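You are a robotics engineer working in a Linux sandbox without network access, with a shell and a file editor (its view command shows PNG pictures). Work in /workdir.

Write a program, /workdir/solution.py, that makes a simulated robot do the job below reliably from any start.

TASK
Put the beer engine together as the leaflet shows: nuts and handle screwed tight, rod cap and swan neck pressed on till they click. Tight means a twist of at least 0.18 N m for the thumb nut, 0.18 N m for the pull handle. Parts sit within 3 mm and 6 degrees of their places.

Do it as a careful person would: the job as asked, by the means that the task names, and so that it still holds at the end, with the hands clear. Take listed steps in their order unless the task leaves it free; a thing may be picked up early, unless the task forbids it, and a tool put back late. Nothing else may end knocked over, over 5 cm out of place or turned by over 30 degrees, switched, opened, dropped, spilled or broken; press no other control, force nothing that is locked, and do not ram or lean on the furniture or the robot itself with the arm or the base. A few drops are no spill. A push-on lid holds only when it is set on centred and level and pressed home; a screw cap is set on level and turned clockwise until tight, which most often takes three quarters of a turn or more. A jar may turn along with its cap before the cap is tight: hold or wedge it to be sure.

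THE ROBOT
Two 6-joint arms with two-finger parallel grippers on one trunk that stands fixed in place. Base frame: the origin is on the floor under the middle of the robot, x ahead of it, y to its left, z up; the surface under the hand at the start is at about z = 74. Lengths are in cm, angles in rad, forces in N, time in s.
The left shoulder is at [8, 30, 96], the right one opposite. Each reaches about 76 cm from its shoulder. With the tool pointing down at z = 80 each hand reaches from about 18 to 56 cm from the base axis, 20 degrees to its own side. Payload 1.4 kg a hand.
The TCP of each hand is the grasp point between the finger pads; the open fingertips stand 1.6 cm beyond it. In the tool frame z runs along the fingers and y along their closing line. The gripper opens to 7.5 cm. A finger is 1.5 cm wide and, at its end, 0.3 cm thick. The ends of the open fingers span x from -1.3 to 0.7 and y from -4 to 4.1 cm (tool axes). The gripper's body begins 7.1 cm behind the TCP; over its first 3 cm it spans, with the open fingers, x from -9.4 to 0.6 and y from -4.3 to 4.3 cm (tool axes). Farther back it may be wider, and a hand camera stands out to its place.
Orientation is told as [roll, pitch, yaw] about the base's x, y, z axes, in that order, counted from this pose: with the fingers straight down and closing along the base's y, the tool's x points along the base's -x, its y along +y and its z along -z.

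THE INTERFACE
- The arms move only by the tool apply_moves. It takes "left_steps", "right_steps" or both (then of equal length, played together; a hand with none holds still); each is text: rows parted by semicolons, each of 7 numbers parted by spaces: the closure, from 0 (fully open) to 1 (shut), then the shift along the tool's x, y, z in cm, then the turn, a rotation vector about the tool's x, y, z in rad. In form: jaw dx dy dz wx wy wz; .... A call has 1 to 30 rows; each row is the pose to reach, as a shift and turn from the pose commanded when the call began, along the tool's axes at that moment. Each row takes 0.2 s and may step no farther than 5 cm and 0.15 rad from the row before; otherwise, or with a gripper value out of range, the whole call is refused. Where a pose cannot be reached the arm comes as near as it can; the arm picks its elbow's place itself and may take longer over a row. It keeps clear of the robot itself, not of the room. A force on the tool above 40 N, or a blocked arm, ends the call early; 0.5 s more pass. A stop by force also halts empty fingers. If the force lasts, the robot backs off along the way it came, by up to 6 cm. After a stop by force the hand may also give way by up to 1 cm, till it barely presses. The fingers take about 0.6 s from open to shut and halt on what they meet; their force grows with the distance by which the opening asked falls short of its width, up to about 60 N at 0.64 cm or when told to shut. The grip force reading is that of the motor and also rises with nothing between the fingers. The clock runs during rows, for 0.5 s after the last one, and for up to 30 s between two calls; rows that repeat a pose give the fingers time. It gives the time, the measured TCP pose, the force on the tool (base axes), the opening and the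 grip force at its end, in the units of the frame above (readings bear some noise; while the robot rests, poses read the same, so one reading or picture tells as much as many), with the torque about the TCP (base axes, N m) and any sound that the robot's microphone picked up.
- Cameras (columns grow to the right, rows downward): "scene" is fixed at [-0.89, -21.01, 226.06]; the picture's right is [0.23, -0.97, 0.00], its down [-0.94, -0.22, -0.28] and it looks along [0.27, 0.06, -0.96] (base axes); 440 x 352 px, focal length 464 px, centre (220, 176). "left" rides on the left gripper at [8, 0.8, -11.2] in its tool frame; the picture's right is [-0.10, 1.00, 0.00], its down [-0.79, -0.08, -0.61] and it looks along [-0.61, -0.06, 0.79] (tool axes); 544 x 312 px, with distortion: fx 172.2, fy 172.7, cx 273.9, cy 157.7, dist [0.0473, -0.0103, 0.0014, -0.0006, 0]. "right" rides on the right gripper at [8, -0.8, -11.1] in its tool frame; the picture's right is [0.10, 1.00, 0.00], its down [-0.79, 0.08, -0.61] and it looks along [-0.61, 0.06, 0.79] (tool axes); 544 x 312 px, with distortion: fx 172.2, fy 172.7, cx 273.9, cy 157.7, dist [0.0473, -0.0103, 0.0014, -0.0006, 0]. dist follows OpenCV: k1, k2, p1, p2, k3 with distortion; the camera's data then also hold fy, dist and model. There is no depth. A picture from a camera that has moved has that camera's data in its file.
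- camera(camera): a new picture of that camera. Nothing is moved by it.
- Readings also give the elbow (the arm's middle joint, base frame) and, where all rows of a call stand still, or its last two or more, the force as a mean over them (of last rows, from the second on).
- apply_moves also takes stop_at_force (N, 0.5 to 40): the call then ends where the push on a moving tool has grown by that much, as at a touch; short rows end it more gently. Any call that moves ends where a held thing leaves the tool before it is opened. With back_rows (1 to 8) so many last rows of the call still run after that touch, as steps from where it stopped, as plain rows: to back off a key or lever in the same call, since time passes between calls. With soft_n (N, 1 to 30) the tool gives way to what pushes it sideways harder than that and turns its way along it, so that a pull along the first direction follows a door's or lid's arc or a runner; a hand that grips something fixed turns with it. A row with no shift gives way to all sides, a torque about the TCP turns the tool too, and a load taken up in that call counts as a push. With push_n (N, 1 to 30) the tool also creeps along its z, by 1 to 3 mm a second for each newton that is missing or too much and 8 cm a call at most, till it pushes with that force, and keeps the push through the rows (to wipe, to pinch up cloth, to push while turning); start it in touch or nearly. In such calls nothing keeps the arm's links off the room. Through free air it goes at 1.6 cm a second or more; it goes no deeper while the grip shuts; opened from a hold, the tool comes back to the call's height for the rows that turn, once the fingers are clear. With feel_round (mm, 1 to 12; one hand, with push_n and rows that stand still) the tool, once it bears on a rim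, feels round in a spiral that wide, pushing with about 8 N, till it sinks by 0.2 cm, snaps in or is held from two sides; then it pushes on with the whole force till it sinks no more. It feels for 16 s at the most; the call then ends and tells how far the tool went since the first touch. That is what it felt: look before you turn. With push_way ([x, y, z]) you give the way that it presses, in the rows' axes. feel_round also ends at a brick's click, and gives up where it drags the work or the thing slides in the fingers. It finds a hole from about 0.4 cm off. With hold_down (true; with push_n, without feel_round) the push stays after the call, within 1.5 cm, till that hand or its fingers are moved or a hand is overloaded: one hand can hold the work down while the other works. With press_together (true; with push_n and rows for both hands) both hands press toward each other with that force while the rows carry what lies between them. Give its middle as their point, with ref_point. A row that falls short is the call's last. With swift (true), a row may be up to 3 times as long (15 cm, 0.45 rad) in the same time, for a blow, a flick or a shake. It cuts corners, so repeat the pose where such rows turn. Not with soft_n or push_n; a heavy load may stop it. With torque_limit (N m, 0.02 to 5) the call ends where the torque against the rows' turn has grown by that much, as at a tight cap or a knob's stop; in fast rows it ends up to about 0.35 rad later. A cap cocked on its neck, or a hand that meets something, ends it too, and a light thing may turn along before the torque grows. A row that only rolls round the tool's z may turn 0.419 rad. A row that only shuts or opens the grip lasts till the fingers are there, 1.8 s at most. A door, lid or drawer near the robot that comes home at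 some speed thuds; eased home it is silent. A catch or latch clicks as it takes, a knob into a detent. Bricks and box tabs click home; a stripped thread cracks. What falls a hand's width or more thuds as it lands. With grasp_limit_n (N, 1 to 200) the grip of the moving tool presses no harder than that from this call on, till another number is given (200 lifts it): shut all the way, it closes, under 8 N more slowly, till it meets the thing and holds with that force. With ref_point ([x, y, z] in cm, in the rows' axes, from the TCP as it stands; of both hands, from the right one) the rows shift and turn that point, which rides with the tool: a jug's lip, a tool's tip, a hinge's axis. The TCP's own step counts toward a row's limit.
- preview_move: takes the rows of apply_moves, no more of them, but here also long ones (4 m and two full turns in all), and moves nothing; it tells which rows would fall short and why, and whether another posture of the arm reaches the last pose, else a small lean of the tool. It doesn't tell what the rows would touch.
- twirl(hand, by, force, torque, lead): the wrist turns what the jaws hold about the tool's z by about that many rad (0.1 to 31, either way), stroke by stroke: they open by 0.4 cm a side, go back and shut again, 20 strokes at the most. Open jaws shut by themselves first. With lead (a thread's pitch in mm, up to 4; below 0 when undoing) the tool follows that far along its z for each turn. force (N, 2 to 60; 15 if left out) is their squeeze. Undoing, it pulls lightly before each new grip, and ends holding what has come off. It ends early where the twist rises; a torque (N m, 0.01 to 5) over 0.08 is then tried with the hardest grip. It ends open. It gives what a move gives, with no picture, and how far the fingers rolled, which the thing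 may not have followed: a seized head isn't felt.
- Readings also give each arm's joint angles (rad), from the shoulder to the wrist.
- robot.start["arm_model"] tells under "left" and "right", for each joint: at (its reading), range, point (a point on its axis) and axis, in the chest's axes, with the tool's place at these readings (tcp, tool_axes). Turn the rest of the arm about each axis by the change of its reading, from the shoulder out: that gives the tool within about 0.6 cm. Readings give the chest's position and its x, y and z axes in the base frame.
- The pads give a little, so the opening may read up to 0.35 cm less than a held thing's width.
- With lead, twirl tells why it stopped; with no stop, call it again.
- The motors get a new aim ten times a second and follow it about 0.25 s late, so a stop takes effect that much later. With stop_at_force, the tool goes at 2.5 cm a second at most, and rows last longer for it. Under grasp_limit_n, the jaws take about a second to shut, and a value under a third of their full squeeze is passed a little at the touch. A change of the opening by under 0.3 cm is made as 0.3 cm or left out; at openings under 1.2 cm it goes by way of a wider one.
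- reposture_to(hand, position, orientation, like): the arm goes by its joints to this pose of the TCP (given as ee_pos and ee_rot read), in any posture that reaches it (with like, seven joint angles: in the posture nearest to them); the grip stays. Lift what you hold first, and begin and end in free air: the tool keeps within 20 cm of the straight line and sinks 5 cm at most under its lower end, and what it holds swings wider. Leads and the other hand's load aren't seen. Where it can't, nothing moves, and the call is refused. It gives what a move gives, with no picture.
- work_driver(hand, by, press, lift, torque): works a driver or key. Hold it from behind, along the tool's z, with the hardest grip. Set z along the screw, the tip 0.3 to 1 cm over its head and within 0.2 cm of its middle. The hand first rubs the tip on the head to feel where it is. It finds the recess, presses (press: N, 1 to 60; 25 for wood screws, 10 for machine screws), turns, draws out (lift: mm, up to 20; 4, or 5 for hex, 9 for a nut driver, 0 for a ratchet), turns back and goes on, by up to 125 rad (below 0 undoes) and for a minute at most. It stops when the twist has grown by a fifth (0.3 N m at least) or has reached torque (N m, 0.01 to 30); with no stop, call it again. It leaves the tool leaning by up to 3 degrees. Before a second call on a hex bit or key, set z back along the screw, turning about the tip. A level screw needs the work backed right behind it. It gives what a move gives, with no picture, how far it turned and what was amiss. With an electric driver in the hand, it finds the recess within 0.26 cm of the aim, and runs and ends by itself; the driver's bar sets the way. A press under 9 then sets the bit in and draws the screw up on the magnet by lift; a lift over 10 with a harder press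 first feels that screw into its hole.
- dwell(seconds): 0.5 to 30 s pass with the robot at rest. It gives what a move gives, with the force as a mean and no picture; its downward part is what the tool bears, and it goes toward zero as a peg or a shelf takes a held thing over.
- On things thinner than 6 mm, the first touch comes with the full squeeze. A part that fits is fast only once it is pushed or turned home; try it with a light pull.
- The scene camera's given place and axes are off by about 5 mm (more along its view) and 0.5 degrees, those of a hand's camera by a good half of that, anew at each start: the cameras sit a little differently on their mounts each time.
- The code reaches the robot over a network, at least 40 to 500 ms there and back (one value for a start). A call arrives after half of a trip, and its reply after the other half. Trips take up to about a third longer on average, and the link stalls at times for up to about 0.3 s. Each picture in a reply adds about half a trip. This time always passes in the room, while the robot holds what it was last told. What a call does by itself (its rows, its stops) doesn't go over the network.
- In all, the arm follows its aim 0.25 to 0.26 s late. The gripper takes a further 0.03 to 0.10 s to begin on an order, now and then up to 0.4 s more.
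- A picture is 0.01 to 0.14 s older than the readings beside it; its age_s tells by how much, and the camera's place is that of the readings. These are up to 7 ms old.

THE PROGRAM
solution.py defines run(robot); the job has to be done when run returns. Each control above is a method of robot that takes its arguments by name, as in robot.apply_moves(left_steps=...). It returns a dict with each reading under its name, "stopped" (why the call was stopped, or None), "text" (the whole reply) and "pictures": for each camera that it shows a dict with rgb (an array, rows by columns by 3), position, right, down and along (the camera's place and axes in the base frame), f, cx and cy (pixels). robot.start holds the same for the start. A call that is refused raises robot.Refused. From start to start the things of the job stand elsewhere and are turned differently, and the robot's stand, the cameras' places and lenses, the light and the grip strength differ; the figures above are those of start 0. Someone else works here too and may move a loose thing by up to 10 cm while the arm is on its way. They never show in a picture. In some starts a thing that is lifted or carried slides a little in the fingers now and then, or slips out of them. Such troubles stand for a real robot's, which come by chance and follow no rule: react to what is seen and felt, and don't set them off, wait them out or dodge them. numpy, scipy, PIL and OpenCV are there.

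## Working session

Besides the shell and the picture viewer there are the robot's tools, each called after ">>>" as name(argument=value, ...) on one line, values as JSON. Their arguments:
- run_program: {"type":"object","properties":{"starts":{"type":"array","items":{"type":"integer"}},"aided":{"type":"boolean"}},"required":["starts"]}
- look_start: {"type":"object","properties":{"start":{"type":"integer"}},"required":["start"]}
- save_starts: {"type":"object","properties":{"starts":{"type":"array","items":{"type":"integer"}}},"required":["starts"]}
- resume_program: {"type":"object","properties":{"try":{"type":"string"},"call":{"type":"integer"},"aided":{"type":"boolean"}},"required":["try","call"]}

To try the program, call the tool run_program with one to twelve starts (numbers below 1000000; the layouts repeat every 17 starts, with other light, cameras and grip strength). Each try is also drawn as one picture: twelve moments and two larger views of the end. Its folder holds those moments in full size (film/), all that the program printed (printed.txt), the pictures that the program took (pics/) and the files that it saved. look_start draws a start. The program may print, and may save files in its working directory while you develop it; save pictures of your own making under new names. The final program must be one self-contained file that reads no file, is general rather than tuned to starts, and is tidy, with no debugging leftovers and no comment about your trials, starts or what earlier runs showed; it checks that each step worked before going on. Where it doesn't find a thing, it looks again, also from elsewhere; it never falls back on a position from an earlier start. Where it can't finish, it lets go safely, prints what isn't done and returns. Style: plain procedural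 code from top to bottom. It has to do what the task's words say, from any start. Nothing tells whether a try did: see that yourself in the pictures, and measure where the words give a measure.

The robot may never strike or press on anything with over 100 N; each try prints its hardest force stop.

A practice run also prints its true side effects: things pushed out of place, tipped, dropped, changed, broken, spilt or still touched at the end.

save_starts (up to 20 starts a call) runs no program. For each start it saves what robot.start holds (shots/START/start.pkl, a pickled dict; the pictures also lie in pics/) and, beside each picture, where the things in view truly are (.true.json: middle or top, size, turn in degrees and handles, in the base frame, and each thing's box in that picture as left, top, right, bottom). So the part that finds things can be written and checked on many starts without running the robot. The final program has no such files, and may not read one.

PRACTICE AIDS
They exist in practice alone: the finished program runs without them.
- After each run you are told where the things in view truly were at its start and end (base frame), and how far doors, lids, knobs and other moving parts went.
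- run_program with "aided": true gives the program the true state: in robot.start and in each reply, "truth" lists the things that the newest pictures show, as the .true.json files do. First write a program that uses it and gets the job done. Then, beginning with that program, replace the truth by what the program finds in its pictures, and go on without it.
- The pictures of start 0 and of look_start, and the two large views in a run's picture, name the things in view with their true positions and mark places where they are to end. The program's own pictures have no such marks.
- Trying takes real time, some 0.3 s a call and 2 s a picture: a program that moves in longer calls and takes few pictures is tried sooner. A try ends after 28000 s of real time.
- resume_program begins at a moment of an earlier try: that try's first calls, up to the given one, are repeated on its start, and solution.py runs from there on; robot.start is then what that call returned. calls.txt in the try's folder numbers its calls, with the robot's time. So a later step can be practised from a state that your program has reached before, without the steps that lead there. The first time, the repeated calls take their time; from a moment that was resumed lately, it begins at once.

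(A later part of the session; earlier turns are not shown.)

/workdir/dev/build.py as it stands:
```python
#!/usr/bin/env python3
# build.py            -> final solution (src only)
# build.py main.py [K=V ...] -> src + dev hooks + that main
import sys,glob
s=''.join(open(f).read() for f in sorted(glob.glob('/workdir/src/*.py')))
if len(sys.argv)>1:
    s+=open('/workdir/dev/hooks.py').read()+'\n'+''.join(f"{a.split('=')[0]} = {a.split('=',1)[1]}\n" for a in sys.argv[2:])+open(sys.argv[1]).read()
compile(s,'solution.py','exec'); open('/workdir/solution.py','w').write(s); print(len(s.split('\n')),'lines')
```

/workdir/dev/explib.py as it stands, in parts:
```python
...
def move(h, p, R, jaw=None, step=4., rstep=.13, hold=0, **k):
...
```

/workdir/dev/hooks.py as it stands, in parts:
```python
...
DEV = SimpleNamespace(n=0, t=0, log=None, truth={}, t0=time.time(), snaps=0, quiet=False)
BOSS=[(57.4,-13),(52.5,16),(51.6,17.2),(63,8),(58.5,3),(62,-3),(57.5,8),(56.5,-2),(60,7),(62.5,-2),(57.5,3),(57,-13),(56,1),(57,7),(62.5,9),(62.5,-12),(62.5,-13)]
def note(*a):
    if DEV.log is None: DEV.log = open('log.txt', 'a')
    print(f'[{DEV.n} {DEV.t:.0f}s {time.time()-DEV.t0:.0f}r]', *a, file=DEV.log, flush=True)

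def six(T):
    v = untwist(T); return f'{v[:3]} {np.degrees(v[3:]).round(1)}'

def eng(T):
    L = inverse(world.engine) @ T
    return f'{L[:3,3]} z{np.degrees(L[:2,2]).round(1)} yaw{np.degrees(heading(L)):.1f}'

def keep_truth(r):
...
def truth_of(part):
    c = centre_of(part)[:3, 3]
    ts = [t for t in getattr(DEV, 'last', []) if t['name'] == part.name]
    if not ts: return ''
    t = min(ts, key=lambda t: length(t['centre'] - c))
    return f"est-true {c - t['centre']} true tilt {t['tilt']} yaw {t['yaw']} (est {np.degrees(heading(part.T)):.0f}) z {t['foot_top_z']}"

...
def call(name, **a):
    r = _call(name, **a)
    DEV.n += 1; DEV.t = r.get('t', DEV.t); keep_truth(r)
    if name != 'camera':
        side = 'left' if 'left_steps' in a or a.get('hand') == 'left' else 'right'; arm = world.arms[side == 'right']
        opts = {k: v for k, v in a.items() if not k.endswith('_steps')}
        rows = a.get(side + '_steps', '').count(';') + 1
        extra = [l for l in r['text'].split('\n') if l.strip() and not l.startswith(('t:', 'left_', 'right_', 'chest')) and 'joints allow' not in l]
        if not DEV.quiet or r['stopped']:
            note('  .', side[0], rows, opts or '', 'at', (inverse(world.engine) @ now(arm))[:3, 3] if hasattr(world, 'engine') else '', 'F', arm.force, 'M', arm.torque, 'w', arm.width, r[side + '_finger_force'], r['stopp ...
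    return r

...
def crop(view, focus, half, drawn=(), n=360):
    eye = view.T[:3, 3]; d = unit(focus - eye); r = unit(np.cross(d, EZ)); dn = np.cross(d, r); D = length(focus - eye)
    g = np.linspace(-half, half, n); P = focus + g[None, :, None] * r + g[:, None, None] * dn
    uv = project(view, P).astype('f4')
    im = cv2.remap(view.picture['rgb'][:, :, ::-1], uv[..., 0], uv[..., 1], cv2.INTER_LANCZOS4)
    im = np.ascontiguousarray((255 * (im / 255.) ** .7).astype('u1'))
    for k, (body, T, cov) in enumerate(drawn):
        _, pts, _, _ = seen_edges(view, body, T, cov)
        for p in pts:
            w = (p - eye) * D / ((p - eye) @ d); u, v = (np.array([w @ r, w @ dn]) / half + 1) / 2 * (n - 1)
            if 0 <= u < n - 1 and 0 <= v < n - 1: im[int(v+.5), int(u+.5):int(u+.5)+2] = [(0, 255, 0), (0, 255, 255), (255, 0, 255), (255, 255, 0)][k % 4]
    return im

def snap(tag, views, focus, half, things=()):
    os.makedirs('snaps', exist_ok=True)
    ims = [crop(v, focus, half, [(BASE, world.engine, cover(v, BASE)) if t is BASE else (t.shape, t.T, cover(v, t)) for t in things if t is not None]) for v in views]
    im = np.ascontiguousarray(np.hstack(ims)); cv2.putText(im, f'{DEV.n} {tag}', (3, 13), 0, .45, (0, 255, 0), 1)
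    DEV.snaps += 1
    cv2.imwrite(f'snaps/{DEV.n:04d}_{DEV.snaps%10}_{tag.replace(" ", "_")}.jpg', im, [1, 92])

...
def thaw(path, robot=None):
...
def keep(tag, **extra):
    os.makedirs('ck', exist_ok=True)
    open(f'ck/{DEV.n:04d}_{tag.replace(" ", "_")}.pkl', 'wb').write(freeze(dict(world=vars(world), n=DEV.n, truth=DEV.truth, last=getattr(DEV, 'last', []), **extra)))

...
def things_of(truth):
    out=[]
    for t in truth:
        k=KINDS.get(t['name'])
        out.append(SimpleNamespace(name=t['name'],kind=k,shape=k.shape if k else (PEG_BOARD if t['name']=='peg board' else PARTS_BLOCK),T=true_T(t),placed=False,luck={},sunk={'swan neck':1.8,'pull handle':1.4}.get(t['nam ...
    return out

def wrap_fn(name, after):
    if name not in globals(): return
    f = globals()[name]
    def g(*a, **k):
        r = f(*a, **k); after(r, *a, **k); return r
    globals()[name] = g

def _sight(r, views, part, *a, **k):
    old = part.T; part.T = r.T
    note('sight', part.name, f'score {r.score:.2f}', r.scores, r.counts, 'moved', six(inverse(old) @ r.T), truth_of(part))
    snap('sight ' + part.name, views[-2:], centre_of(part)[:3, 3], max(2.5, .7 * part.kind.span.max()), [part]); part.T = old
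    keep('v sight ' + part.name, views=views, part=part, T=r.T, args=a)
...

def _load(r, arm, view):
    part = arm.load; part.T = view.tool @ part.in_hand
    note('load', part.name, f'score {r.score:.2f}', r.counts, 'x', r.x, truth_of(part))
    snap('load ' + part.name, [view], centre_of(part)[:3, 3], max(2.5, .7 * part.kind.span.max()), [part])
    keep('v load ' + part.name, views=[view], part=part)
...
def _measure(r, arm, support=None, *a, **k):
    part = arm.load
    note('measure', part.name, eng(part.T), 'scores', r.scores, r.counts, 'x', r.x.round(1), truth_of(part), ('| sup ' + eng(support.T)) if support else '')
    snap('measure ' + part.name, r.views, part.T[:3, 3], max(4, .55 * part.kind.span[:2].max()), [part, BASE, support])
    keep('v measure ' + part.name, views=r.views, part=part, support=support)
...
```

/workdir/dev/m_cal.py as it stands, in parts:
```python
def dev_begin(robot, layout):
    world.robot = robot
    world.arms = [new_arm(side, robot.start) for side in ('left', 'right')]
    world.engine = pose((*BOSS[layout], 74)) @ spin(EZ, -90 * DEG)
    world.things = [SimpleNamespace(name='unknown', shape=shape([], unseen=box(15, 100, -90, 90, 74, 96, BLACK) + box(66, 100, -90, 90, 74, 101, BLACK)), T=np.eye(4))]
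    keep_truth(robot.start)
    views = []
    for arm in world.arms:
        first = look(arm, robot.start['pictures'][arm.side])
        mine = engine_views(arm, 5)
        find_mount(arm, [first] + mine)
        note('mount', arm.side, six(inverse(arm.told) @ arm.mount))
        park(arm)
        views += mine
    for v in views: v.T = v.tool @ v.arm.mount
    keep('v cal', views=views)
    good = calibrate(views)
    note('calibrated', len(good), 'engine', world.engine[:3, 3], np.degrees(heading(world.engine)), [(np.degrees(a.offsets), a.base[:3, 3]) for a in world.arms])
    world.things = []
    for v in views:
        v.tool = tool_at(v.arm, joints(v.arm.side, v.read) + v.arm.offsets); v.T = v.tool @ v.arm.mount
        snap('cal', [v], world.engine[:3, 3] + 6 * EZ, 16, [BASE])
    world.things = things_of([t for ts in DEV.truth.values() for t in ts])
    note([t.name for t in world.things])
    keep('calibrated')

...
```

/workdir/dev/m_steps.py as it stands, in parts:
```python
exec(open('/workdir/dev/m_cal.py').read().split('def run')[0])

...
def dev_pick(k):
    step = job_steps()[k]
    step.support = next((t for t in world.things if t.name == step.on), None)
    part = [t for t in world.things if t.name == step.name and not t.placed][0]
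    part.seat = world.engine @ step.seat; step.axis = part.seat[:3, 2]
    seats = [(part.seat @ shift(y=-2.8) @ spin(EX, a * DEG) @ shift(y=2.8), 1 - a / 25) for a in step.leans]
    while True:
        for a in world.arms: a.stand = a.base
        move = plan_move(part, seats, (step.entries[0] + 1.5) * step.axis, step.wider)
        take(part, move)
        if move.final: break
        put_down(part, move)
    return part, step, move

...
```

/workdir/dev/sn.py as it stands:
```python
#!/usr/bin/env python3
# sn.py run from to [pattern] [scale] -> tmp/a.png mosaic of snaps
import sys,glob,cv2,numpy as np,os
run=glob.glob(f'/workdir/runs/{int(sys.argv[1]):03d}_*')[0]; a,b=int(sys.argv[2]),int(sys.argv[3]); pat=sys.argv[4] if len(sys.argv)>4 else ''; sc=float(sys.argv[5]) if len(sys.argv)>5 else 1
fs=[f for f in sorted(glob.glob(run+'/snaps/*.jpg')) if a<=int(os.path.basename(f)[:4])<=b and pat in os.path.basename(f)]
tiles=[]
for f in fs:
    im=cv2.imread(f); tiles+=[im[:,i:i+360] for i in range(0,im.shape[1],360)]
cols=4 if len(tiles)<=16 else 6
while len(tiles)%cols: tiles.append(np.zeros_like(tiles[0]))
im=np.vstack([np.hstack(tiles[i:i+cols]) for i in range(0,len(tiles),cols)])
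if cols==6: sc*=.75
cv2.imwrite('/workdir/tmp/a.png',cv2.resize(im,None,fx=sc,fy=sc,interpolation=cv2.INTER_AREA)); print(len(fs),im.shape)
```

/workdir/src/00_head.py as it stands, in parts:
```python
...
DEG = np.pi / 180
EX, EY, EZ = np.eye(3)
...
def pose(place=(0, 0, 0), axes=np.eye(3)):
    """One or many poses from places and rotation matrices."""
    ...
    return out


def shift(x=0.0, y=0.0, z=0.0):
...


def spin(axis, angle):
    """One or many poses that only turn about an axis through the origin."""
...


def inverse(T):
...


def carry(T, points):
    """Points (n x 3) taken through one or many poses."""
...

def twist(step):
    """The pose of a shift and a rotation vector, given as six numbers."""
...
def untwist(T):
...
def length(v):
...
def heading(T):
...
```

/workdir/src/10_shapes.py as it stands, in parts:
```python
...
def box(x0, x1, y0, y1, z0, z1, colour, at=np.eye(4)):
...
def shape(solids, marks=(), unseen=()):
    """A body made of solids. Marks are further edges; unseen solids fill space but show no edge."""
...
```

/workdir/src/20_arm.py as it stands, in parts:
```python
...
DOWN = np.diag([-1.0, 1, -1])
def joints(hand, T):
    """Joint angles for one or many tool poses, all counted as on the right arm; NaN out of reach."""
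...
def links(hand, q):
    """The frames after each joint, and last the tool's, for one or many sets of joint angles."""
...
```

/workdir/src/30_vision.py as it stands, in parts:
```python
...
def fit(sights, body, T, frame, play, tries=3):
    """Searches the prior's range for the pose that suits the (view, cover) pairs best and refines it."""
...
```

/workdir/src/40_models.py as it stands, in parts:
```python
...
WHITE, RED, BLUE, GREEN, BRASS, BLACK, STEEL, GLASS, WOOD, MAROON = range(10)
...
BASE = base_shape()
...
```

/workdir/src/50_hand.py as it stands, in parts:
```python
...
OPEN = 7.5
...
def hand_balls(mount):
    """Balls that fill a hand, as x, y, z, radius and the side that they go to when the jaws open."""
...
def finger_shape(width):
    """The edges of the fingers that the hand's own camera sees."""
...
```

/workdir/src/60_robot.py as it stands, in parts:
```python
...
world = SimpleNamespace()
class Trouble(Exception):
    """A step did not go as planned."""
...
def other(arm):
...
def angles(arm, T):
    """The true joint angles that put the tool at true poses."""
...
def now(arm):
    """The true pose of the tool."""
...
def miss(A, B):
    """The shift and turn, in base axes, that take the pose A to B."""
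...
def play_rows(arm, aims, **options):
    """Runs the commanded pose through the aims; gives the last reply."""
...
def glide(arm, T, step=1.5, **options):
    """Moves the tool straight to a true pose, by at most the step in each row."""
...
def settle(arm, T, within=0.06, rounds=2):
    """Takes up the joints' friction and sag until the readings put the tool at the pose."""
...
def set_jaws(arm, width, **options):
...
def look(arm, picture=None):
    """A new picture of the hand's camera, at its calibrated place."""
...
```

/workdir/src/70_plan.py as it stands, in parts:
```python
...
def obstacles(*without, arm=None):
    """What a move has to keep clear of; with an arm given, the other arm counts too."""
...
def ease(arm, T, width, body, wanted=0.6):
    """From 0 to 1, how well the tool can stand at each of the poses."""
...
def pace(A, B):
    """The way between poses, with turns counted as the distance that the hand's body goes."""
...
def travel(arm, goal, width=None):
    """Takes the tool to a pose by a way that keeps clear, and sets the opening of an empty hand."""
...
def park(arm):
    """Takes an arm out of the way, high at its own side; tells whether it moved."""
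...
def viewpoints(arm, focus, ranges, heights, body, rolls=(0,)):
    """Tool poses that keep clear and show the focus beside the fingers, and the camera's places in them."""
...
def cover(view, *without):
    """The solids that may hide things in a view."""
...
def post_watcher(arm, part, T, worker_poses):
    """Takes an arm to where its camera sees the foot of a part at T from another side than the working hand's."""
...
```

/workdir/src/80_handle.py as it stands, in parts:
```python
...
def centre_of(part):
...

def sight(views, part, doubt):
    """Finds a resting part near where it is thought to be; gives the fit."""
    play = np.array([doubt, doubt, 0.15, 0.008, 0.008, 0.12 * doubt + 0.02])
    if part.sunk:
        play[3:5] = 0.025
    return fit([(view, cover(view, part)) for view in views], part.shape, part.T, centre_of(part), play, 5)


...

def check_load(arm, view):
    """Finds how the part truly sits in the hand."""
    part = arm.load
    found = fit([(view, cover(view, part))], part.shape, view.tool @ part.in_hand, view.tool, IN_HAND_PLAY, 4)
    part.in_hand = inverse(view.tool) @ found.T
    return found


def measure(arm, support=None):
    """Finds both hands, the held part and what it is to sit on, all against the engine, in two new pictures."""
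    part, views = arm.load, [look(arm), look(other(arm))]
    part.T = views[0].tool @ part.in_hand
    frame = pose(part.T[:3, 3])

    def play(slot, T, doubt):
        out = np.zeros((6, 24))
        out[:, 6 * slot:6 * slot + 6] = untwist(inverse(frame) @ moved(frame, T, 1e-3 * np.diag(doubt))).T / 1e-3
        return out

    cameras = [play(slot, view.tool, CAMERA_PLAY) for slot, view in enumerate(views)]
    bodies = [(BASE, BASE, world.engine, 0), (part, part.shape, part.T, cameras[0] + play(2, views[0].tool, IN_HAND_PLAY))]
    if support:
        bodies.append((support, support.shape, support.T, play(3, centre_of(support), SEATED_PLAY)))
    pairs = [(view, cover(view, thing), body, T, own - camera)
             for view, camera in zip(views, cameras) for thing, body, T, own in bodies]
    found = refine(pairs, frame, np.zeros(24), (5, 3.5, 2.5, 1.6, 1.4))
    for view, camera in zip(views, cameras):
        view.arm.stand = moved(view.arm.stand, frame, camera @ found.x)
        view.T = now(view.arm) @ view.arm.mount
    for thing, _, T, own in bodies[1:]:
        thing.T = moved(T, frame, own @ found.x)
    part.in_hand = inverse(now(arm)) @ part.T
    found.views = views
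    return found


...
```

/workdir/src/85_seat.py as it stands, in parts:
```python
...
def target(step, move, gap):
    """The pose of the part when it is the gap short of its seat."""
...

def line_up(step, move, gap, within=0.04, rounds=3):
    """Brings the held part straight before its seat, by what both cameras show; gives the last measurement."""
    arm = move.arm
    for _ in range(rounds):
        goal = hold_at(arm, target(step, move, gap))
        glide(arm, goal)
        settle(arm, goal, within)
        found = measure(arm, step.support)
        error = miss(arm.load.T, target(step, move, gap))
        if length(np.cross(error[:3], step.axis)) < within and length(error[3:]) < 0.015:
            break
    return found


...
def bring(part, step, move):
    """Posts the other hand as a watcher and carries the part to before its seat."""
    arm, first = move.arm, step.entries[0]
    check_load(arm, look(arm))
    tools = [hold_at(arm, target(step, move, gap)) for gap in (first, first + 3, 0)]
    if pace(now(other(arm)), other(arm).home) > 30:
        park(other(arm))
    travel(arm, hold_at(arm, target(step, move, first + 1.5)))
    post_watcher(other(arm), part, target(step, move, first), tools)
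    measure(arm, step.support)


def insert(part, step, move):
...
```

```bash
cd /workdir && cut -c1-300 runs/011_start7/log.txt
```

```text
[24 44s 6r] from 1 [ 1.2  2.6 -0.1  3.4  1.4  2.7]
[25 46s 8r] from -1 [ -3.1 -11.4  14.8  -6.8  -0.   -1.2]
[26 47s 9r] from 1 [-2.1  9.1 -7.   0.7  5.8  3.1]
[27 49s 11r] from -1 [-3.6  8.1 -5.  -9.3 -0.5 -0.8]
[29 53s 15r] a [-3.  -2.1 -0.1  1.6  0.6 -0. ] [-0.11 -0.12  0.1 ] [-0.13 -0.08  0.17]
[31 58s 19r] a [ 2.4 -7.4  7.9 -4.4 -5.   1.8] [-0.04  0.09  0.17] [ 0.01 -0.15  0.13]
[33 62s 23r] a [ 1.5  3.6 -2.4 -0.6 -0.1  0.2] [ 0.1   0.04 -0.1 ] [ 0.06 -0.15  0.16]
[35 67s 27r] a [ -2.6  -2.6   9.5 -12.4   0.1  -3.7] [-0.06 -0.15 -0.05] [ 0.08 -0.22  0.15]
[37 72s 31r] a [-1.7 -0.9 -3.6  2.3  2.4 -2.8] [-0.   -0.08  0.15] [ 0.03 -0.13  0.13]
[39 76s 35r] a [-5.2 -3.4  4.6 -3.3  3.  -3.3] [-0.17 -0.2   0.05] [ 0.04 -0.17  0.13]
[41 80s 39r] b [-1.8 -5.6  5.7  3.6 -1.3  0.5] [-0.23 -0.    0.04] [-0.02 -0.18  0.16]
[43 84s 43r] b [-0.2  0.9 -6.7  7.   0.   1.1] [ 0.01 -0.01  0.11] [-0.08 -0.12  0.11]
[45 88s 46r] b [  0.2   2.9 -10.    8.2   1.    2.2] [ 0.07 -0.    0.11] [-0.03 -0.15  0.1 ]
[47 93s 50r] b [-1.3 -6.8 13.4 -6.9 -1.9  1.4] [-0.19  0.   -0.05] [ 0.06 -0.15  0.11]
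[49 97s 54r] b [ 2.4 -4.8  8.5 -5.3 -3.1 -0.3] [-0.03  0.11  0.01] [-0.01 -0.12  0.15]
[51 101s 58r] b [ 1.3 -0.2 -4.1  2.4 -1.5  2.2] [0.07 0.02 0.14] [ 0.07 -0.21  0.14]
[53 107s 64r] c [ 0.1 -0.8  2.3 -2.  -1.5  0.1] [-0.02 -0.01 -0.02] [ 0.05 -0.18  0.11]
[55 114s 69r] c [ 0.3 -4.7 12.4 -6.4 -0.5 -0.4] [-0.13  0.08 -0.13] [-0.06 -0.13  0.16]
[57 120s 75r] c [-1.2  0.9 -0.1 -0.5 -2.2  0.6] [-0.05 -0.09 -0.04] [ 0.05 -0.17  0.09]
[59 126s 81r] c [-1.2  0.5 -4.6  5.7 -2.1  3.8] [-0.05 -0.07  0.07] [-0.02 -0.1   0.15]
[61 133s 87r] c [-1.2 -3.5  5.9 -4.2 -1.3 -1.5] [-0.09 -0.06  0.02] [ 0.09 -0.18  0.16]
[63 139s 93r] c [-0.9 -1.6  4.  -4.7  0.9 -2. ] [-0.02 -0.04 -0.  ] [ 0.07 -0.16  0.16]
[65 142s 95r] creep 1.0 [-0.4 -2.  -0.1  1.  -0.6  1.4]
[66 143s 95r] creep 2.0 [-0.9 -2.5  0.6  0.7  0.7  1.1]
[67 144s 96r] creep 3.0 [ 0.9 -1.3  3.9  5.4  0.1  4. ]
[68 145s 97r] creep 4.0 [ 4.4  2.1  1.5  6.5 -0.3  6.5]
[69 146s 98r] creep 5.0 [ 3.7  0.2 13.6  1.   5.3  1.1]
[70 147s 98r] creep 6.0 [3.9 5.3 3.3 6.3 7.2 6.2]
[71 148s 99r] creep 7.0 [ 6.6  4.1 11.4  1.5  5.8  6.7]
[72 149s 100r] creep 8.0 [10.2  8.1  9.9  5.1  2.4  7.4]
[73 150s 100r] creep 9.0 [ 7.9 10.2  3.2 11.7  8.2 10.7]
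[74 150s 101r] creep 10.0 [ 9.7  9.8  7.2 10.1  8.4 10.6]
[75 151s 102r] creep 11.0 [10.1 10.7 11.9  8.5  7.2 11.1]
[76 152s 102r] creep 12.0 [10.2 12.  14.5  7.6 13.2 13.3]
[77 153s 103r] creep 13.0 [12.9 13.5 18.   5.5 11.9 11.7]
[78 154s 103r] creep 14.0 [14.1 13.5 19.   5.5 12.  12.7]
[80 157s 106r] creep -2.0 [-1.7  0.1 -8.4  0.2 -5.3  1.8]
[81 158s 106r] creep -4.0 [ -4.    5.5 -20.3   5.7  -5.1   1.6]
[82 159s 107r] creep -6.0 [ -4.6   0.4 -16.    4.3  -9.3  -3. ]
[83 160s 108r] creep -8.0 [ -6.2  -3.9 -11.6  -2.9 -10.3  -4.2]
[84 160s 108r] creep -10.0 [ -8.8  -7.8 -11.  -10.8 -10.7  -6.8]
[85 161s 109r] creep -12.0 [-14.4  -8.4 -15.6  -6.9  -6.2 -11.9]
[86 162s 110r] creep -14.0 [-15.6 -12.7 -10.2 -17.2  -9.8 -14.1]
[87 163s 111r] creep -16.0 [-15.1 -15.3 -11.2 -17.6 -19.2 -13.8]
[88 164s 111r] creep -18.0 [-18.  -19.9  -7.3 -24.2 -17.7 -17.8]
[89 165s 112r] creep -20.0 [-20.9 -18.5 -16.8 -19.3 -18.3 -19. ]
[90 166s 113r] creep -22.0 [-21.4 -23.  -12.2 -28.4 -20.2 -19.9]
[91 167s 114r] creep -24.0 [-23.4 -22.  -17.1 -33.6 -28.4 -20.6]
[92 168s 114r] creep -26.0 [-27.2 -19.9 -37.3 -16.8 -25.5 -23. ]
[93 169s 115r] creep -28.0 [-27.1 -24.2 -31.  -23.2 -30.6 -26.2]
```

```bash
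cd /workdir && cat > dev/m_exp.py <<'EOF'
import glob
def run(robot):
    d = thaw(glob.glob('/workdir/runs/009*/ck/0022_calibrated.pkl')[0], robot); DEV.quiet = True
    arm = world.arms[0]; rng = np.random.default_rng(0); out = []
    T = world.engine @ shift(-2, -3, 19) @ spin(EZ, 55 * DEG) @ spin(EY, -45 * DEG) @ pose(axes=DOWN)
    travel(arm, T); A = arm.aim; note(joints('left', A))
    def e(): return (10 * miss(arm.aim, arm.read)[:3]).round(1)
    o = []
    for k in range(5): play_rows(arm, A[None]); o.append(e())
    note('hold', *o); o = []
    for k in range(3): call('dwell', seconds=1); o.append(e())
    note('dwell', *o); o = []
    for k in range(3): play_rows(arm, np.stack([A] * 8)); o.append(e())
    note('hold8', *o)
    for n in (2, 6, 15):
        o = []
        for k in range(5):
            play_rows(arm, (shift(z=1) @ A)[None]); play_rows(arm, pose(np.outer(np.linspace(1, 0, n + 1)[1:], EZ)) @ A); o.append(e())
        note('down', n, *o)
    o = []
    for k in range(6):
        play_rows(arm, (shift(z=1 - .1 * k) @ A)[None]); o.append(e())
    note('steps', *o)
    o = []
    for k in range(5):
        play_rows(arm, (shift(z=1) @ A)[None]); play_rows(arm, A[None], stop_at_force=30); o.append(e())
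    note('saf', *o)
EOF
python3 dev/build.py dev/m_exp.py
```

```text
1542 lines
```

>>> resume_program(try="009_start7", call=22)

```text
start 7: the program ran to its end; ended at 121 s after 58 calls; force stops 0; side effects: none; picture: runs/012_start7/film.png
truly, at the start (base frame, cm): inlet poppet middle [37.8, 40.2, 75.3], turned -104.0 degrees; sealing ring middle [48.2, -24.5, 77.0], turned -95.0 degrees; pump cylinder middle [35.3, 23.3, 77.7], turned 136.0 degrees; piston middle [45.3, 15.7, 80.0], turned -88.0 degrees; cylinder head middle [32.5, -9.8, 75.3], turned 156.0 degrees; gland bush middle [44.4, 48.8, 75.1], turned 139.0 degrees; rocker arm middle [65.4, -22.9, 76.6], turned -81.0 degrees; pivot pin middle [46.3, -32.3, 76.8], turned -95.0 degrees; drip catcher middle [29.1, 9.4, 75.0], turned -64.0 degrees; pump clip middle [34.9, -53.5, 78.2], turned 164.0 degrees; thumb nut middle [46.4, 3.2, 74.8], turned -93.0 degrees; thumb nut middle [28.3, -24.7, 74.8], turned -75.0 degrees; rod cap middle [42.2, -1.5, 74.9], turned -59.0 degrees; swan neck middle [55.0, 29.9, 82.6], turned -92.0 degrees; pull handle middle [49.0, -38.6, 85.5], turned -95.0 degrees; peg board middle [47.6, -30.9, 75.7], turned -95.0 degrees
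truly, at the end (base frame, cm): inlet poppet middle [37.8, 40.2, 75.3], turned -104.0 degrees; sealing ring middle [48.2, -24.5, 77.0], turned -95.0 degrees; pump cylinder middle [35.3, 23.3, 77.7], turned 136.0 degrees; piston middle [45.3, 15.7, 80.0], turned -88.0 degrees; cylinder head middle [32.5, -9.8, 75.3], turned 156.0 degrees; gland bush middle [44.4, 48.8, 75.1], turned 139.0 degrees; rocker arm middle [65.4, -22.9, 76.6], turned -81.0 degrees; pivot pin middle [46.3, -32.3, 76.8], turned -95.0 degrees; drip catcher middle [29.1, 9.4, 75.0], turned -64.0 degrees; pump clip middle [34.9, -53.5, 78.2], turned 164.0 degrees; thumb nut middle [46.4, 3.2, 74.8], turned -93.0 degrees; thumb nut middle [28.3, -24.7, 74.8], turned -75.0 degrees; rod cap middle [42.2, -1.5, 74.9], turned -59.0 degrees; swan neck middle [55.0, 29.9, 82.6], turned -92.0 degrees; pull handle middle [49.0, -38.6, 85.5], turned -95.0 degrees; peg board middle [47.6, -30.9, 75.7], turned -95.0 degrees
```

```bash
cd /workdir && cut -c1-300 runs/012_start7/log.txt
```

```text
[23 42s 4r] [-0.55  0.66  1.29  0.39 -0.08  0.02]
[28 46s 8r] hold [-1.   1.4  1.9] [-1.   1.4  1.9] [-1.   1.4  1.9] [-1.   1.4  1.9] [-1.   1.4  1.9]
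[31 52s 12r] dwell [-1.   1.4  1.9] [-1.   1.4  1.9] [-1.   1.4  1.9]
[34 58s 17r] hold8 [-1.   1.4  1.9] [-1.   1.4  1.9] [-1.   1.4  1.9]
[44 68s 24r] down 2 [-1.2  0.   1.8] [-0.2  0.1  1.6] [-0.7  0.5  1.8] [-0.1  1.3  1.5] [ 0.3  0.8 -0.1]
[54 82s 36r] down 6 [-0.8  0.3  0.6] [-1.4  0.4 -0.2] [0.4 0.9 0.4] [-0.5  0.3  1.6] [-0.5 -0.2  1.1]
[64 106s 53r] down 15 [-0.8  0.6 -0.5] [-0.6 -0.4  0.1] [-1.6  0.3  0.7] [-0.7  0.2  0.8] [-0.1 -0.5  0.4]
[70 111s 57r] steps [ 1.  -1.  -1.8] [ 1.1 -1.  -0.9] [ 1.1 -1.   0.1] [ 0.7 -0.2 -0.3] [ 0.3 -0.2 -0.6] [-0.5 -0.4 -0.5]
[80 121s 65r] saf [-1.2 -0.2 -0.6] [-1.7  0.1  0.3] [ 0.3 -0.7 -0.5] [-1.2 -0.4  0.1] [-0.1  0.3  2.1]
```

```bash
cd /workdir && cat > src/75_calibrate.py <<'EOF'


# ---------------------------------------------------------------- calibration

ARM_DOUBT = np.r_[np.array([0.8, 0.8, 0.8, 3, 3, 3]) * DEG, 0.3, 0.3, 0.3, 0.05, 0.05, 0.05, 0.004, 0.004, 0.004]
ENGINE_DOUBT = np.array([1.5, 1.5, 0, 0, 0, 2.5 * DEG])
SIGHT_DOUBT = np.array([0.13, 0.13, 0.1, 0.005, 0.005, 0.005])
PROBES = np.vstack([np.zeros(36), 1e-3 * np.eye(36)])


def find_mount(arm, views):
    """Finds how a camera truly sits on its hand from the edges of the fingers."""
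    sights = [(SimpleNamespace(**{**vars(view), "T": arm.told}), None) for view in views]
    found = fit(sights, finger_shape(OPEN), np.eye(4), arm.told, np.repeat([0.3, 0.005], 3), 4)
    arm.mount = arm.seen_mount = inverse(found.T) @ arm.told
    arm.balls = hand_balls(arm.mount)


def arm_errors(arm, x):
    """An arm's joint offsets, base and camera mount for one or many sets of standard normal numbers.

    The readings are close to the truth in the arm's home pose, which ties the base to the offsets.
    """
    own = x[..., 6:21] if arm.side == "left" else x[..., 21:]
    offsets, base, mount = np.split(own * ARM_DOUBT, [6, 9], -1)
    home = links(arm.side, joints(arm.side, arm.home) + offsets)[-1]
    return offsets, pose(base + arm.home[:3, 3] - home[..., :3, 3]), arm.seen_mount @ twist(mount)


def engine_from(arm, read, x):
    """The engine's pose in the frame of a hand's camera, by the calibration numbers x."""
    offsets, base, mount = arm_errors(arm, x)
    tool = base @ links(arm.side, joints(arm.side, read) + offsets)[-1]
    return inverse(tool @ mount) @ world.guess @ twist(x[..., :6] * ENGINE_DOUBT)


def sight_engine(view):
    """Finds the engine in a view and notes where the camera was; gives the camera's true pose or None."""
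    guesses = engine_from(view.arm, view.read, world.errors + PROBES)
    slope = untwist(inverse(guesses[0]) @ guesses[1:]).T / 1e-3
    play = np.linalg.cholesky(slope @ world.doubt @ slope.T + np.diag((1.3 * SIGHT_DOUBT) ** 2))
    T = view.T @ guesses[0]
    found = fit([(view, cover(view, BASE))], BASE, T, T, play, 5)
    world.sightings.pop(view.read.tobytes(), None)
    if found.score < 0.3 or found.count < 120:
        return None
    world.sightings[view.read.tobytes()] = view.arm, view.read, inverse(found.T) @ view.T
    return world.engine @ inverse(found.T) @ view.T


def calibrate():
    """Fits the engine's pose and the errors of both arms to all sightings of the engine."""
    for _ in range(3 if world.sightings else 0):
        errors = np.stack([untwist(camera @ engine_from(arm, read, world.errors + PROBES)) / SIGHT_DOUBT
                           for arm, read, camera in world.sightings.values()], 1)
        errors /= np.sqrt(1 + np.mean(errors[0] ** 2, 1, keepdims=True) / 4 * (len(world.sightings) > 4))
        errors = errors.reshape(len(PROBES), -1)
        A = (errors[1:] - errors[0]).T / 1e-3
        world.doubt = np.linalg.inv(A.T @ A + np.eye(36))
        world.errors = world.errors - world.doubt @ (A.T @ errors[0] + world.errors)
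    engine = world.guess @ twist(world.errors[:6] * ENGINE_DOUBT)
    for part in world.things:
        if part.placed:
            part.T = engine @ inverse(world.engine) @ part.T
    world.engine = engine
    for arm in world.arms:
        arm.offsets, arm.base, arm.mount = arm_errors(arm, world.errors)
        arm.stand = arm.base


def engine_views(arm, count, ranges, heights):
    """Pictures of the engine with the wrist turned in many ways."""
    tools, eyes = viewpoints(arm, world.engine[:3, 3] + 6 * EZ, ranges, heights, obstacles(arm=arm), (-40, 0, 40))
    q = angles(arm, tools) * (2, 1, 1, 1, 1, 0.7)
    near = 1 / length(eyes - world.engine[:3, 3]) ** 2
    chosen = [np.argmax(near / (1 + length(q - np.median(q, 0))))]
    while len(chosen) < count:
        chosen.append(np.argmax(near * length(q[:, None] - q[chosen]).min(1)))
    views = []
    while chosen:
        travel(arm, tools[chosen.pop(np.argmin(pace(tools[chosen], now(arm))))])
        views.append(look(arm))
    return views
EOF
python3 - <<'EOF'
s=open('/workdir/src/80_handle.py').read()
a=s.index('def sight('); b=s.index('def check_load')
s=s[:a]+'''def sight(view, part, doubt):
    """Finds a resting part near where it is thought to be. A small miss is mostly the arm's own."""
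    play = np.array([doubt, doubt, 0.3, 0.008, 0.008, 0.12 * doubt + 0.02])
    if part.sunk:
        play[3:5] = 0.025
    found = fit([(view, cover(view, part))], part.shape, part.T, centre_of(part), play, 5)
    back = pose((carry(part.T, [part.kind.middle]) - carry(found.T, [part.kind.middle]))[0] * (0.7, 0.7, 1))
    part.T, view.T, view.arm.stand = back @ found.T, back @ view.T, back @ view.arm.stand
    return found


def take(part, move):
    """Looks at a part, grips it as planned and lifts it."""
    arm, wide = move.arm, min(move.width + 1.4, OPEN)
    arm.stand, relative = arm.base, inverse(part.T) @ move.take
    before = pose(move.approach) @ move.take
    above = pose([(*(back * move.approach[:2]), up) for up in (7, 5, 3, 0) for back in (0, 0.6, 1.2)]) @ before
    travel(arm, above[np.argmax(ease(arm, above, wide, obstacles(), 1.5) > 0.5)], wide)
    sight(look(arm), part, 0.6)
    travel(arm, pose(move.approach) @ part.T @ relative)
    sight(look(arm), part, 0.25)
    goal = part.T @ relative
    glide(arm, goal, 0.9)
    settle(arm, goal, 0.15, 1)
    set_jaws(arm, 0, grasp_limit_n=part.kind.squeeze)
    if not -0.45 < arm.width - move.width < 0.25:
        raise Trouble(f"the hand shut to {arm.width} cm on the {part.name}")
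    arm.load, part.in_hand = part, inverse(move.G)
    glide(arm, pose(move.lift) @ goal, 1.2)
    part.sunk = 0


'''+s[b:]
s=s.replace('''def measure(arm, support=None):
    """Finds both hands, the held part and what it is to sit on, all against the engine, in two new pictures."""
    part, views = arm.load, [look(arm), look(other(arm))]
''','''def measure(arm, support=None, afresh=False):
    """Finds both hands, the held part and what it is to sit on, all against the engine, in two new pictures."""
    part, views = arm.load, [look(arm), look(other(arm))]
    for view in views if afresh else ():
        camera = sight_engine(view)
        if camera is not None:
            view.arm.stand = camera @ inverse(view.T) @ view.arm.stand
            view.T, view.tool = camera, now(view.arm)
''')
open('/workdir/src/80_handle.py','w').write(s)
s=open('/workdir/src/85_seat.py').read()
s=s.replace('''    post_watcher(other(arm), part, target(step, move, first), tools)
    measure(arm, step.support)
''','''    post_watcher(other(arm), part, target(step, move, first), tools)
    arm.stand = arm.base
    measure(arm, step.support, True)
''')
s=s.replace('within=0.04, rounds=3','within=0.1, rounds=2').replace("settle(arm, goal, within)\n","settle(arm, goal, within, 1)\n")
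open('/workdir/src/85_seat.py','w').write(s)
s=open('/workdir/dev/hooks.py').read()
a=s.index('def _sight'); b=s.index('def _load')
s=s[:a]+'''def _sight(r, view, part, *a, **k):
    note('sight', part.name, f'score {r.score:.2f}', r.counts, 'x', r.x.round(1), 'stand', (view.arm.stand @ inverse(view.arm.base))[:3, 3], truth_of(part))
    snap('sight ' + part.name, [view], centre_of(part)[:3, 3], max(2.5, .7 * part.kind.span.max()), [part])
    keep('v sight ' + part.name, views=[view], part=part)
wrap_fn('sight', _sight)
wrap_fn('sight_engine', lambda r, view: note('engine seen', view.arm.side, None if r is None else six(inverse(view.T) @ r)))

'''+s[b:]
s=s.replace('''r.x.round(1), truth_of(part), ('| sup ' + eng(support.T)) if support else '')''','''np.abs(r.x).reshape(4, 6).max(1).round(1), truth_of(part), ('| sup ' + eng(support.T)) if support else '')''')
s=s.replace("im[int(v+.5), int(u+.5):int(u+.5)+2] =","im[int(v):int(v)+2, int(u):int(u)+2] =")
s=s.replace("'F', arm.force, 'M', arm.torque, 'w', arm.width, r[side + '_finger_force']","'F', arm.force.round().astype(int), 'w', arm.width")
open('/workdir/dev/hooks.py','w').write(s)
s=open('/workdir/dev/m_cal.py').read()
a=s.index("    world.engine = pose"); b=s.index('def run')
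s=s[:a]+'''    world.engine = world.guess = pose((*BOSS[layout], 74)) @ spin(EZ, -90 * DEG)
    world.errors, world.doubt, world.sightings = np.zeros(36), np.eye(36), {}
    world.things = [SimpleNamespace(name='unknown', placed=False, shape=shape([], unseen=box(15, 100, -90, 90, 74, 96, GLASS) + box(66, 100, -90, 90, 74, 101, GLASS)), T=np.eye(4))]
    keep_truth(robot.start)
    views = []
    for arm in world.arms:
        first = look(arm, robot.start['pictures'][arm.side])
        mine = engine_views(arm, 4, (24, 30, 37), (30, 42, 55, 68))
        find_mount(arm, [first] + mine)
        park(arm)
        views += mine + [look(arm)]
    for v in views * 2:
        sight_engine(v); calibrate()
    world.things = things_of([t for ts in DEV.truth.values() for t in ts])
    for arm in world.arms:
        for v in engine_views(arm, 3, (22, 30, 40), (10, 20)):
            sight_engine(v); calibrate()
        park(arm)
    note('calibrated', len(world.sightings), 'engine', world.engine[:3, 3], np.degrees(heading(world.engine)), [(np.degrees(a.offsets), a.base[:3, 3]) for a in world.arms])
    keep('calibrated')

'''+s[b:]
open('/workdir/dev/m_cal.py','w').write(s)
s=open('/workdir/dev/m_steps.py').read()
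s=s.replace("    part.seat = world.engine @ step.seat; step.axis","    calibrate(); part.home = step.seat\n    if step.support: step.support.seat = world.engine @ step.support.home\n    part.seat = world.engine @ step.seat; step.axis")
open('/workdir/dev/m_steps.py','w').write(s)
EOF
python3 dev/build.py dev/m_steps.py RESUME=None LAYOUT=7 FIRST=0 LAST=4
```

```text
1577 lines
```

>>> run_program(starts=[7], aided=true)

```text
start 7: the program ran to its end; ended at 169 s after 92 calls; force stops 0; side effects: none; picture: runs/013_start7/film.png
truly, at the start (base frame, cm): inlet poppet middle [37.8, 40.2, 75.3], turned -104.0 degrees; sealing ring middle [48.2, -24.5, 77.0], turned -95.0 degrees; pump cylinder middle [35.3, 23.3, 77.7], turned 136.0 degrees; piston middle [45.3, 15.7, 80.0], turned -88.0 degrees; cylinder head middle [32.5, -9.8, 75.3], turned 156.0 degrees; gland bush middle [44.4, 48.8, 75.1], turned 139.0 degrees; rocker arm middle [65.4, -22.9, 76.6], turned -81.0 degrees; pivot pin middle [46.3, -32.3, 76.8], turned -95.0 degrees; drip catcher middle [29.1, 9.4, 75.0], turned -64.0 degrees; pump clip middle [34.9, -53.5, 78.2], turned 164.0 degrees; thumb nut middle [46.4, 3.2, 74.8], turned -93.0 degrees; thumb nut middle [28.3, -24.7, 74.8], turned -75.0 degrees; rod cap middle [42.2, -1.5, 74.9], turned -59.0 degrees; swan neck middle [55.0, 29.9, 82.6], turned -92.0 degrees; pull handle middle [49.0, -38.6, 85.5], turned -95.0 degrees; peg board middle [47.6, -30.9, 75.7], turned -95.0 degrees
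truly, at the end (base frame, cm): inlet poppet middle [55.1, 1.1, 77.4], turned -134.0 degrees; sealing ring middle [57.0, -2.6, 76.4], turned -100.0 degrees; piston middle [45.3, 15.7, 80.0], turned -88.0 degrees; cylinder head middle [32.5, -9.8, 75.3], turned 156.0 degrees; gland bush middle [44.4, 48.8, 75.1], turned 139.0 degrees; rocker arm middle [65.4, -22.9, 76.6], turned -81.0 degrees; pivot pin middle [46.3, -32.3, 76.8], turned -95.0 degrees; drip catcher middle [29.1, 9.4, 75.0], turned -64.0 degrees; pump clip middle [34.9, -53.5, 78.2], turned 164.0 degrees; thumb nut middle [46.4, 3.2, 74.8], turned -93.0 degrees; thumb nut middle [28.3, -24.7, 74.8], turned -75.0 degrees; rod cap middle [42.2, -1.5, 74.9], turned -59.0 degrees; swan neck middle [55.0, 29.9, 82.6], turned -92.0 degrees; pull handle middle [49.0, -38.6, 85.5], turned -95.0 degrees; peg board middle [47.6, -30.9, 75.7], turned -95.0 degrees; parts block middle [51.1, 33.1, 75.0], turned -92.0 degrees
                  ~~~~~~~~^^^
  File "solution.py", line 1549, in dev_pick
    take(part, move)
    ~~~~^^^^^^^^^^^^
  File "solution.py", line 1223, in take
    travel(arm, above[np.argmax(ease(arm, above, wide, obstacles(), 1.5) > 0.5)], wide)
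    ~~~~~~^^^^^^^^^^^^^^^^^^^^^^^^^^^^^^^^^^^^^^^^^^^^^^^^^^^^^^^^^^^^^^^^^^^^^^^^^^^^^
  File "solution.py", line 937, in travel
    raise Trouble(f"the {arm.side} arm was stopped: {reply['stopped']}")
<run_path>.Trouble: the left arm was stopped: None
```

```bash
cd /workdir && grep -n "calibrated" runs/013_start7/log.txt | cut -c1-250; sed -n '/calibrated/,$p' runs/013_start7/log.txt | cut -c1-260 | grep -v '^  ' | tail -n +2; python3 dev/sn.py 13 0 200
```

```text
45:[34 75s 70r] calibrated 16 engine [57.15 -1.72 74.  ] -89.47455193766093 [(array([ 0.71,  1.22, -0.94,  0.84,  1.62,  1.77]), array([-0.51, -0.02,  0.3 ])), (array([ 0.19,  0.14, -0.31, -3.9 ,  0.22, -2.4 ]), array([-1.67,  0.46,  0.24]))]
[34 75s 70r] PLAN sealing ring left score 0.42 final True width 0.53 tilt 55 az -95 G [-1.   -2.63  1.43]
[35 81s 74r]   . l 20  at [ 18.92 -11.91  13.44] F [-6  6  1] w 1.89  
[36 81s 75r] sight sealing ring score 0.57 [118] x [ 0.7  0.3  0.7 -0.2  0.1 -0. ] stand [-0.28 -0.13 -0.21] est-true [0.12 0.06 0.  ] true tilt 0 yaw -95.0 (est -95) z [76.8, 77.3]
[37 82s 76r]   . l 3  at [ 18.85 -11.98   6.18] F [0 0 2] w 1.89  
[38 82s 77r] sight sealing ring score 0.55 [84] x [ 0.1  0.2  0.1 -0.2  0.   0. ] stand [-0.29 -0.17 -0.23] est-true [0.13 0.07 0.  ] true tilt 0 yaw -95.0 (est -95) z [76.8, 77.3]
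[39 84s 78r]   . l 5  at [ 21.87 -11.72   4.32] F [-8  8  2] w 1.89  
[40 86s 80r]   . l 1 {'grasp_limit_n': 15} at [ 21.8  -11.77   4.01] F [-1  0  0] w 0.64  
[41 88s 82r]   . l 3  at [ 21.88 -11.83   6.58] F [-6  8  1] w 0.64  
[42 88s 83r] load sealing ring score 0.57 [69] x [-1.71 -0.01 -1.04 -0.31 -0.3   0.51] est-true [-0.01  0.02  0.  ] true tilt 1 yaw -93.0 (est -85) z [79.6, 80.2]
[43 93s 90r]   . l 20  at [-1.36 -2.46  6.36] F [-3  1  2] w 0.64  
[44 96s 94r]   . r 13  at [12.6  -9.09 11.89] F [1 0 3] w 7.5  
[46 96s 96r] engine seen left [0.18 0.1  0.05] [ 0.2 -0.1 -0.3]
[46 96s 96r] engine seen right [ 0.07 -0.12 -0.19] [-0.3 -0.1 -0.3]
[46 96s 96r] measure sealing ring [-0.17  0.54  5.62] z[-0.2  0.3] yaw-5.1 scores [0.44 0.43 0.54 0.39] [421  70 542  52] x [0.3 0.3 0.1 0. ] est-true [ 0.29  0.56 -0.13] true tilt 0 yaw -103.0 (est -95) z [79.7, 80.2] 
[47 98s 98r]   . l 2  at [-1.32 -2.46  5.19] F [8 2 5] w 0.64  
[48 99s 100r]   . l 1  at [-1.28 -2.52  5.15] F [5 2 6] w 0.64  
[50 99s 101r] measure sealing ring [-0.01  0.1   4.19] z[-1.5 -0.2] yaw-5.0 scores [0.2  0.48 0.56 0.33] [336  69 522  57] x [0.7 0.1 0.4 0. ] est-true [ 0.15  0.3  -0.06] true tilt 1 yaw -102.0 (est -94) z [78.2, 78.8] 
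[51 101s 103r]   . l 1  at [-1.21 -2.46  5.18] F [2 4 6] w 0.64  
[52 102s 104r]   . l 1  at [-1.23 -2.47  5.08] F [-8  6  8] w 0.64  
[54 102s 106r] measure sealing ring [-0.12  0.24  4.15] z[-0.2 -0.3] yaw-4.8 scores [0.39 0.51 0.55 0.35] [328  69 520  54] x [1.5 0.  0.3 0. ] est-true [ 0.29  0.41 -0.1 ] true tilt 1 yaw -102.0 (est -94) z [78.2, 78.8] 
[55 104s 108r]   . l 1  at [-1.41 -2.36  5.36] F [4 0 2] w 1.15  
[56 106s 109r]   . l 4  at [-4.22 -2.28  6.7 ] F [-6  1  0] w 1.15  
[58 106s 110r] after sealing ring est-true [ 0.15  0.78 -0.08] true tilt 0 yaw -105.0 (est -89) z [76.2, 76.7]
[58 106s 111r] PLAN inlet poppet left score 0.79 final True width 1.28 tilt 55 az -65 G [-1.    0.    2.98]
[59 111s 115r]   . l 14  at [-44.46 -21.67  12.24] F [1 3 0] w 2.65  
[60 111s 116r] sight inlet poppet score 0.53 [85] x [-0.4  1.6 -0.4 -0.1 -0.  -0. ] stand [ 0.16 -0.68  0.12] est-true [-0.07  0.29  0.  ] true tilt 0 yaw -104.0 (est -104) z [74.0, 76.7]
[61 112s 117r]   . l 2  at [-44.77 -21.63   5.38] F [0 0 2] w 2.65  
[62 112s 117r] sight inlet poppet score 0.37 [80] x [-0.4 -0.4  0.6 -0.  -0.   0. ] stand [ 0.23 -0.62 -0.05] est-true [-0.1   0.27  0.  ] true tilt 0 yaw -104.0 (est -104) z [74.0, 76.7]
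[63 114s 119r]   . l 4  at [-42.96 -19.56   3.03] F [-1 -3  2] w 2.65  
[64 115s 119r]   . l 1  at [-42.95 -19.73   2.93] F [1 1 0] w 2.65  
[65 117s 121r]   . l 1 {'grasp_limit_n': 25} at [-43.02 -19.64   2.97] F [1 0 0] w 1.2  
[66 118s 123r]   . l 3  at [-43.05 -19.81   5.39] F [ 0  0 -3] w 1.2  
[67 118s 123r] load inlet poppet score 0.35 [55] x [-0.58 -0.03 -0.41  0.07 -0.03 -0.08] est-true [ 0.37 -0.1   0.05] true tilt 4 yaw -103.0 (est -39) z [76.3, 79.2]
[68 122s 128r]   . r 13  at [ 36.17 -33.6   32.23] F [-2  1 -2] w 7.5  
[69 126s 134r]   . l 18  at [-0.89 -0.55  7.6 ] F [-5  2  1] w 1.2  
[70 130s 138r]   . r 13  at [12.55 -9.08 12.49] F [0 0 2] w 7.5  
[72 130s 139r] engine seen left [-0.1  -0.13  0.16] [0.1 0.1 0.2]
[72 130s 139r] engine seen right [ 0.02 -0.08 -0.16] [-0.2  0.1 -0.2]
[72 130s 140r] measure inlet poppet [-0.46 -0.32  4.73] z[0.1 0.2] yaw25.1 scores [0.55 0.26 0.51 0.1 ] [568  64 516  59] x [0.2 0.2 0.2 0. ] est-true [ 0.72 -0.34 -0.16] true tilt 5 yaw -128.0 (est -64) z [78.7, 81.7] 
[73 132s 141r]   . l 1  at [-0.93 -0.53  6.56] F [-4  1  2] w 1.2  
[74 133s 142r]   . l 1  at [-0.86 -0.35  6.7 ] F [-1  0  1] w 1.2  
[76 133s 144r] measure inlet poppet [-0.16  0.15  3.85] z[0.4 0. ] yaw25.4 scores [0.48 0.24 0.5  0.19] [429  57 509  62] x [1.1 0.1 0.2 0. ] est-true [ 0.7  -0.34 -0.14] true tilt 4 yaw -128.0 (est -64) z [77.8, 80.8] 
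[77 134s 145r]   . l 1  at [-0.95 -0.31  6.73] F [-2  1  1] w 1.2  
[78 135s 146r]   . l 1  at [-0.84 -0.33  6.64] F [-2  2  0] w 1.2  
[80 135s 148r] measure inlet poppet [-0.13  0.01  3.69] z[1.5 0.7] yaw25.0 scores [0.49 0.26 0.51 0.21] [422  59 505  64] x [0.4 0.1 0.7 0. ] est-true [ 0.67 -0.2  -0.2 ] true tilt 4 yaw -128.0 (est -64) z [77.7, 80.6] 
[81 137s 149r]   . l 2  at [-0.64 -0.05  6.49] F [-5  2  3] w 1.2  
[82 155s 176r]   . l 2 {'push_n': 8, 'feel_round': 4, 'push_way': [0.8588165676144317, -0.021347984183322313, 0.5118382232329688]} at [-0.5   0.15  5.9 ] F [ 0 -1 12] w 1.2  the left tool went since the first touch: [0.06, -0.06, -0.11]
[84 155s 178r] measure inlet poppet [0.69 1.02 3.14] z[-2.6 -9.9] yaw24.2 scores [0.33 0.42 0.51 0.08] [333  54 496  53] x [1.6 0.1 0.6 0. ] est-true [ 0.45 -0.01 -0.77] true tilt 9 yaw -124.0 (est -65) z [77.5, 80.8] 
[85 158s 181r]   . l 7  at [-0.33  0.37  5.78] F [ 0 -1 13] w 1.2  
[87 158s 183r] measure inlet poppet [0.64 0.91 2.84] z[-1.2 -1.1] yaw24.4 scores [0.24 0.44 0.5  0.06] [340  58 492  51] x [0.9 0.1 0.3 0. ] est-true [ 0.44  0.01 -1.05] true tilt 1 yaw -125.0 (est -65) z [77.8, 80.5] 
[88 160s 184r]   . l 1  at [-0.4   0.06  5.32] F [ 0 -1 12] w 1.86  
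[89 161s 186r]   . l 4  at [-3.5  -2.36  5.37] F [2 0 4] w 1.89  
[91 161s 188r] after inlet poppet est-true [ 1.95 -2.09 -0.32] true tilt 24 yaw -120.0 (est -89) z [76.0, 80.0]
[91 161s 190r] PLAN pump cylinder left score 1.08 final True width 5.44 tilt 50 az -25 G [-0.66  0.    7.1 ]
[92 169s 198r]   . l 26  at [-22.61 -24.55  18.1 ] F [-2  2  0] w 6.81  
[92 169s 198r] Traceback (most recent call last):
<run_path>.Trouble: the left arm was stopped: None

16 (1800, 2160, 3)
```

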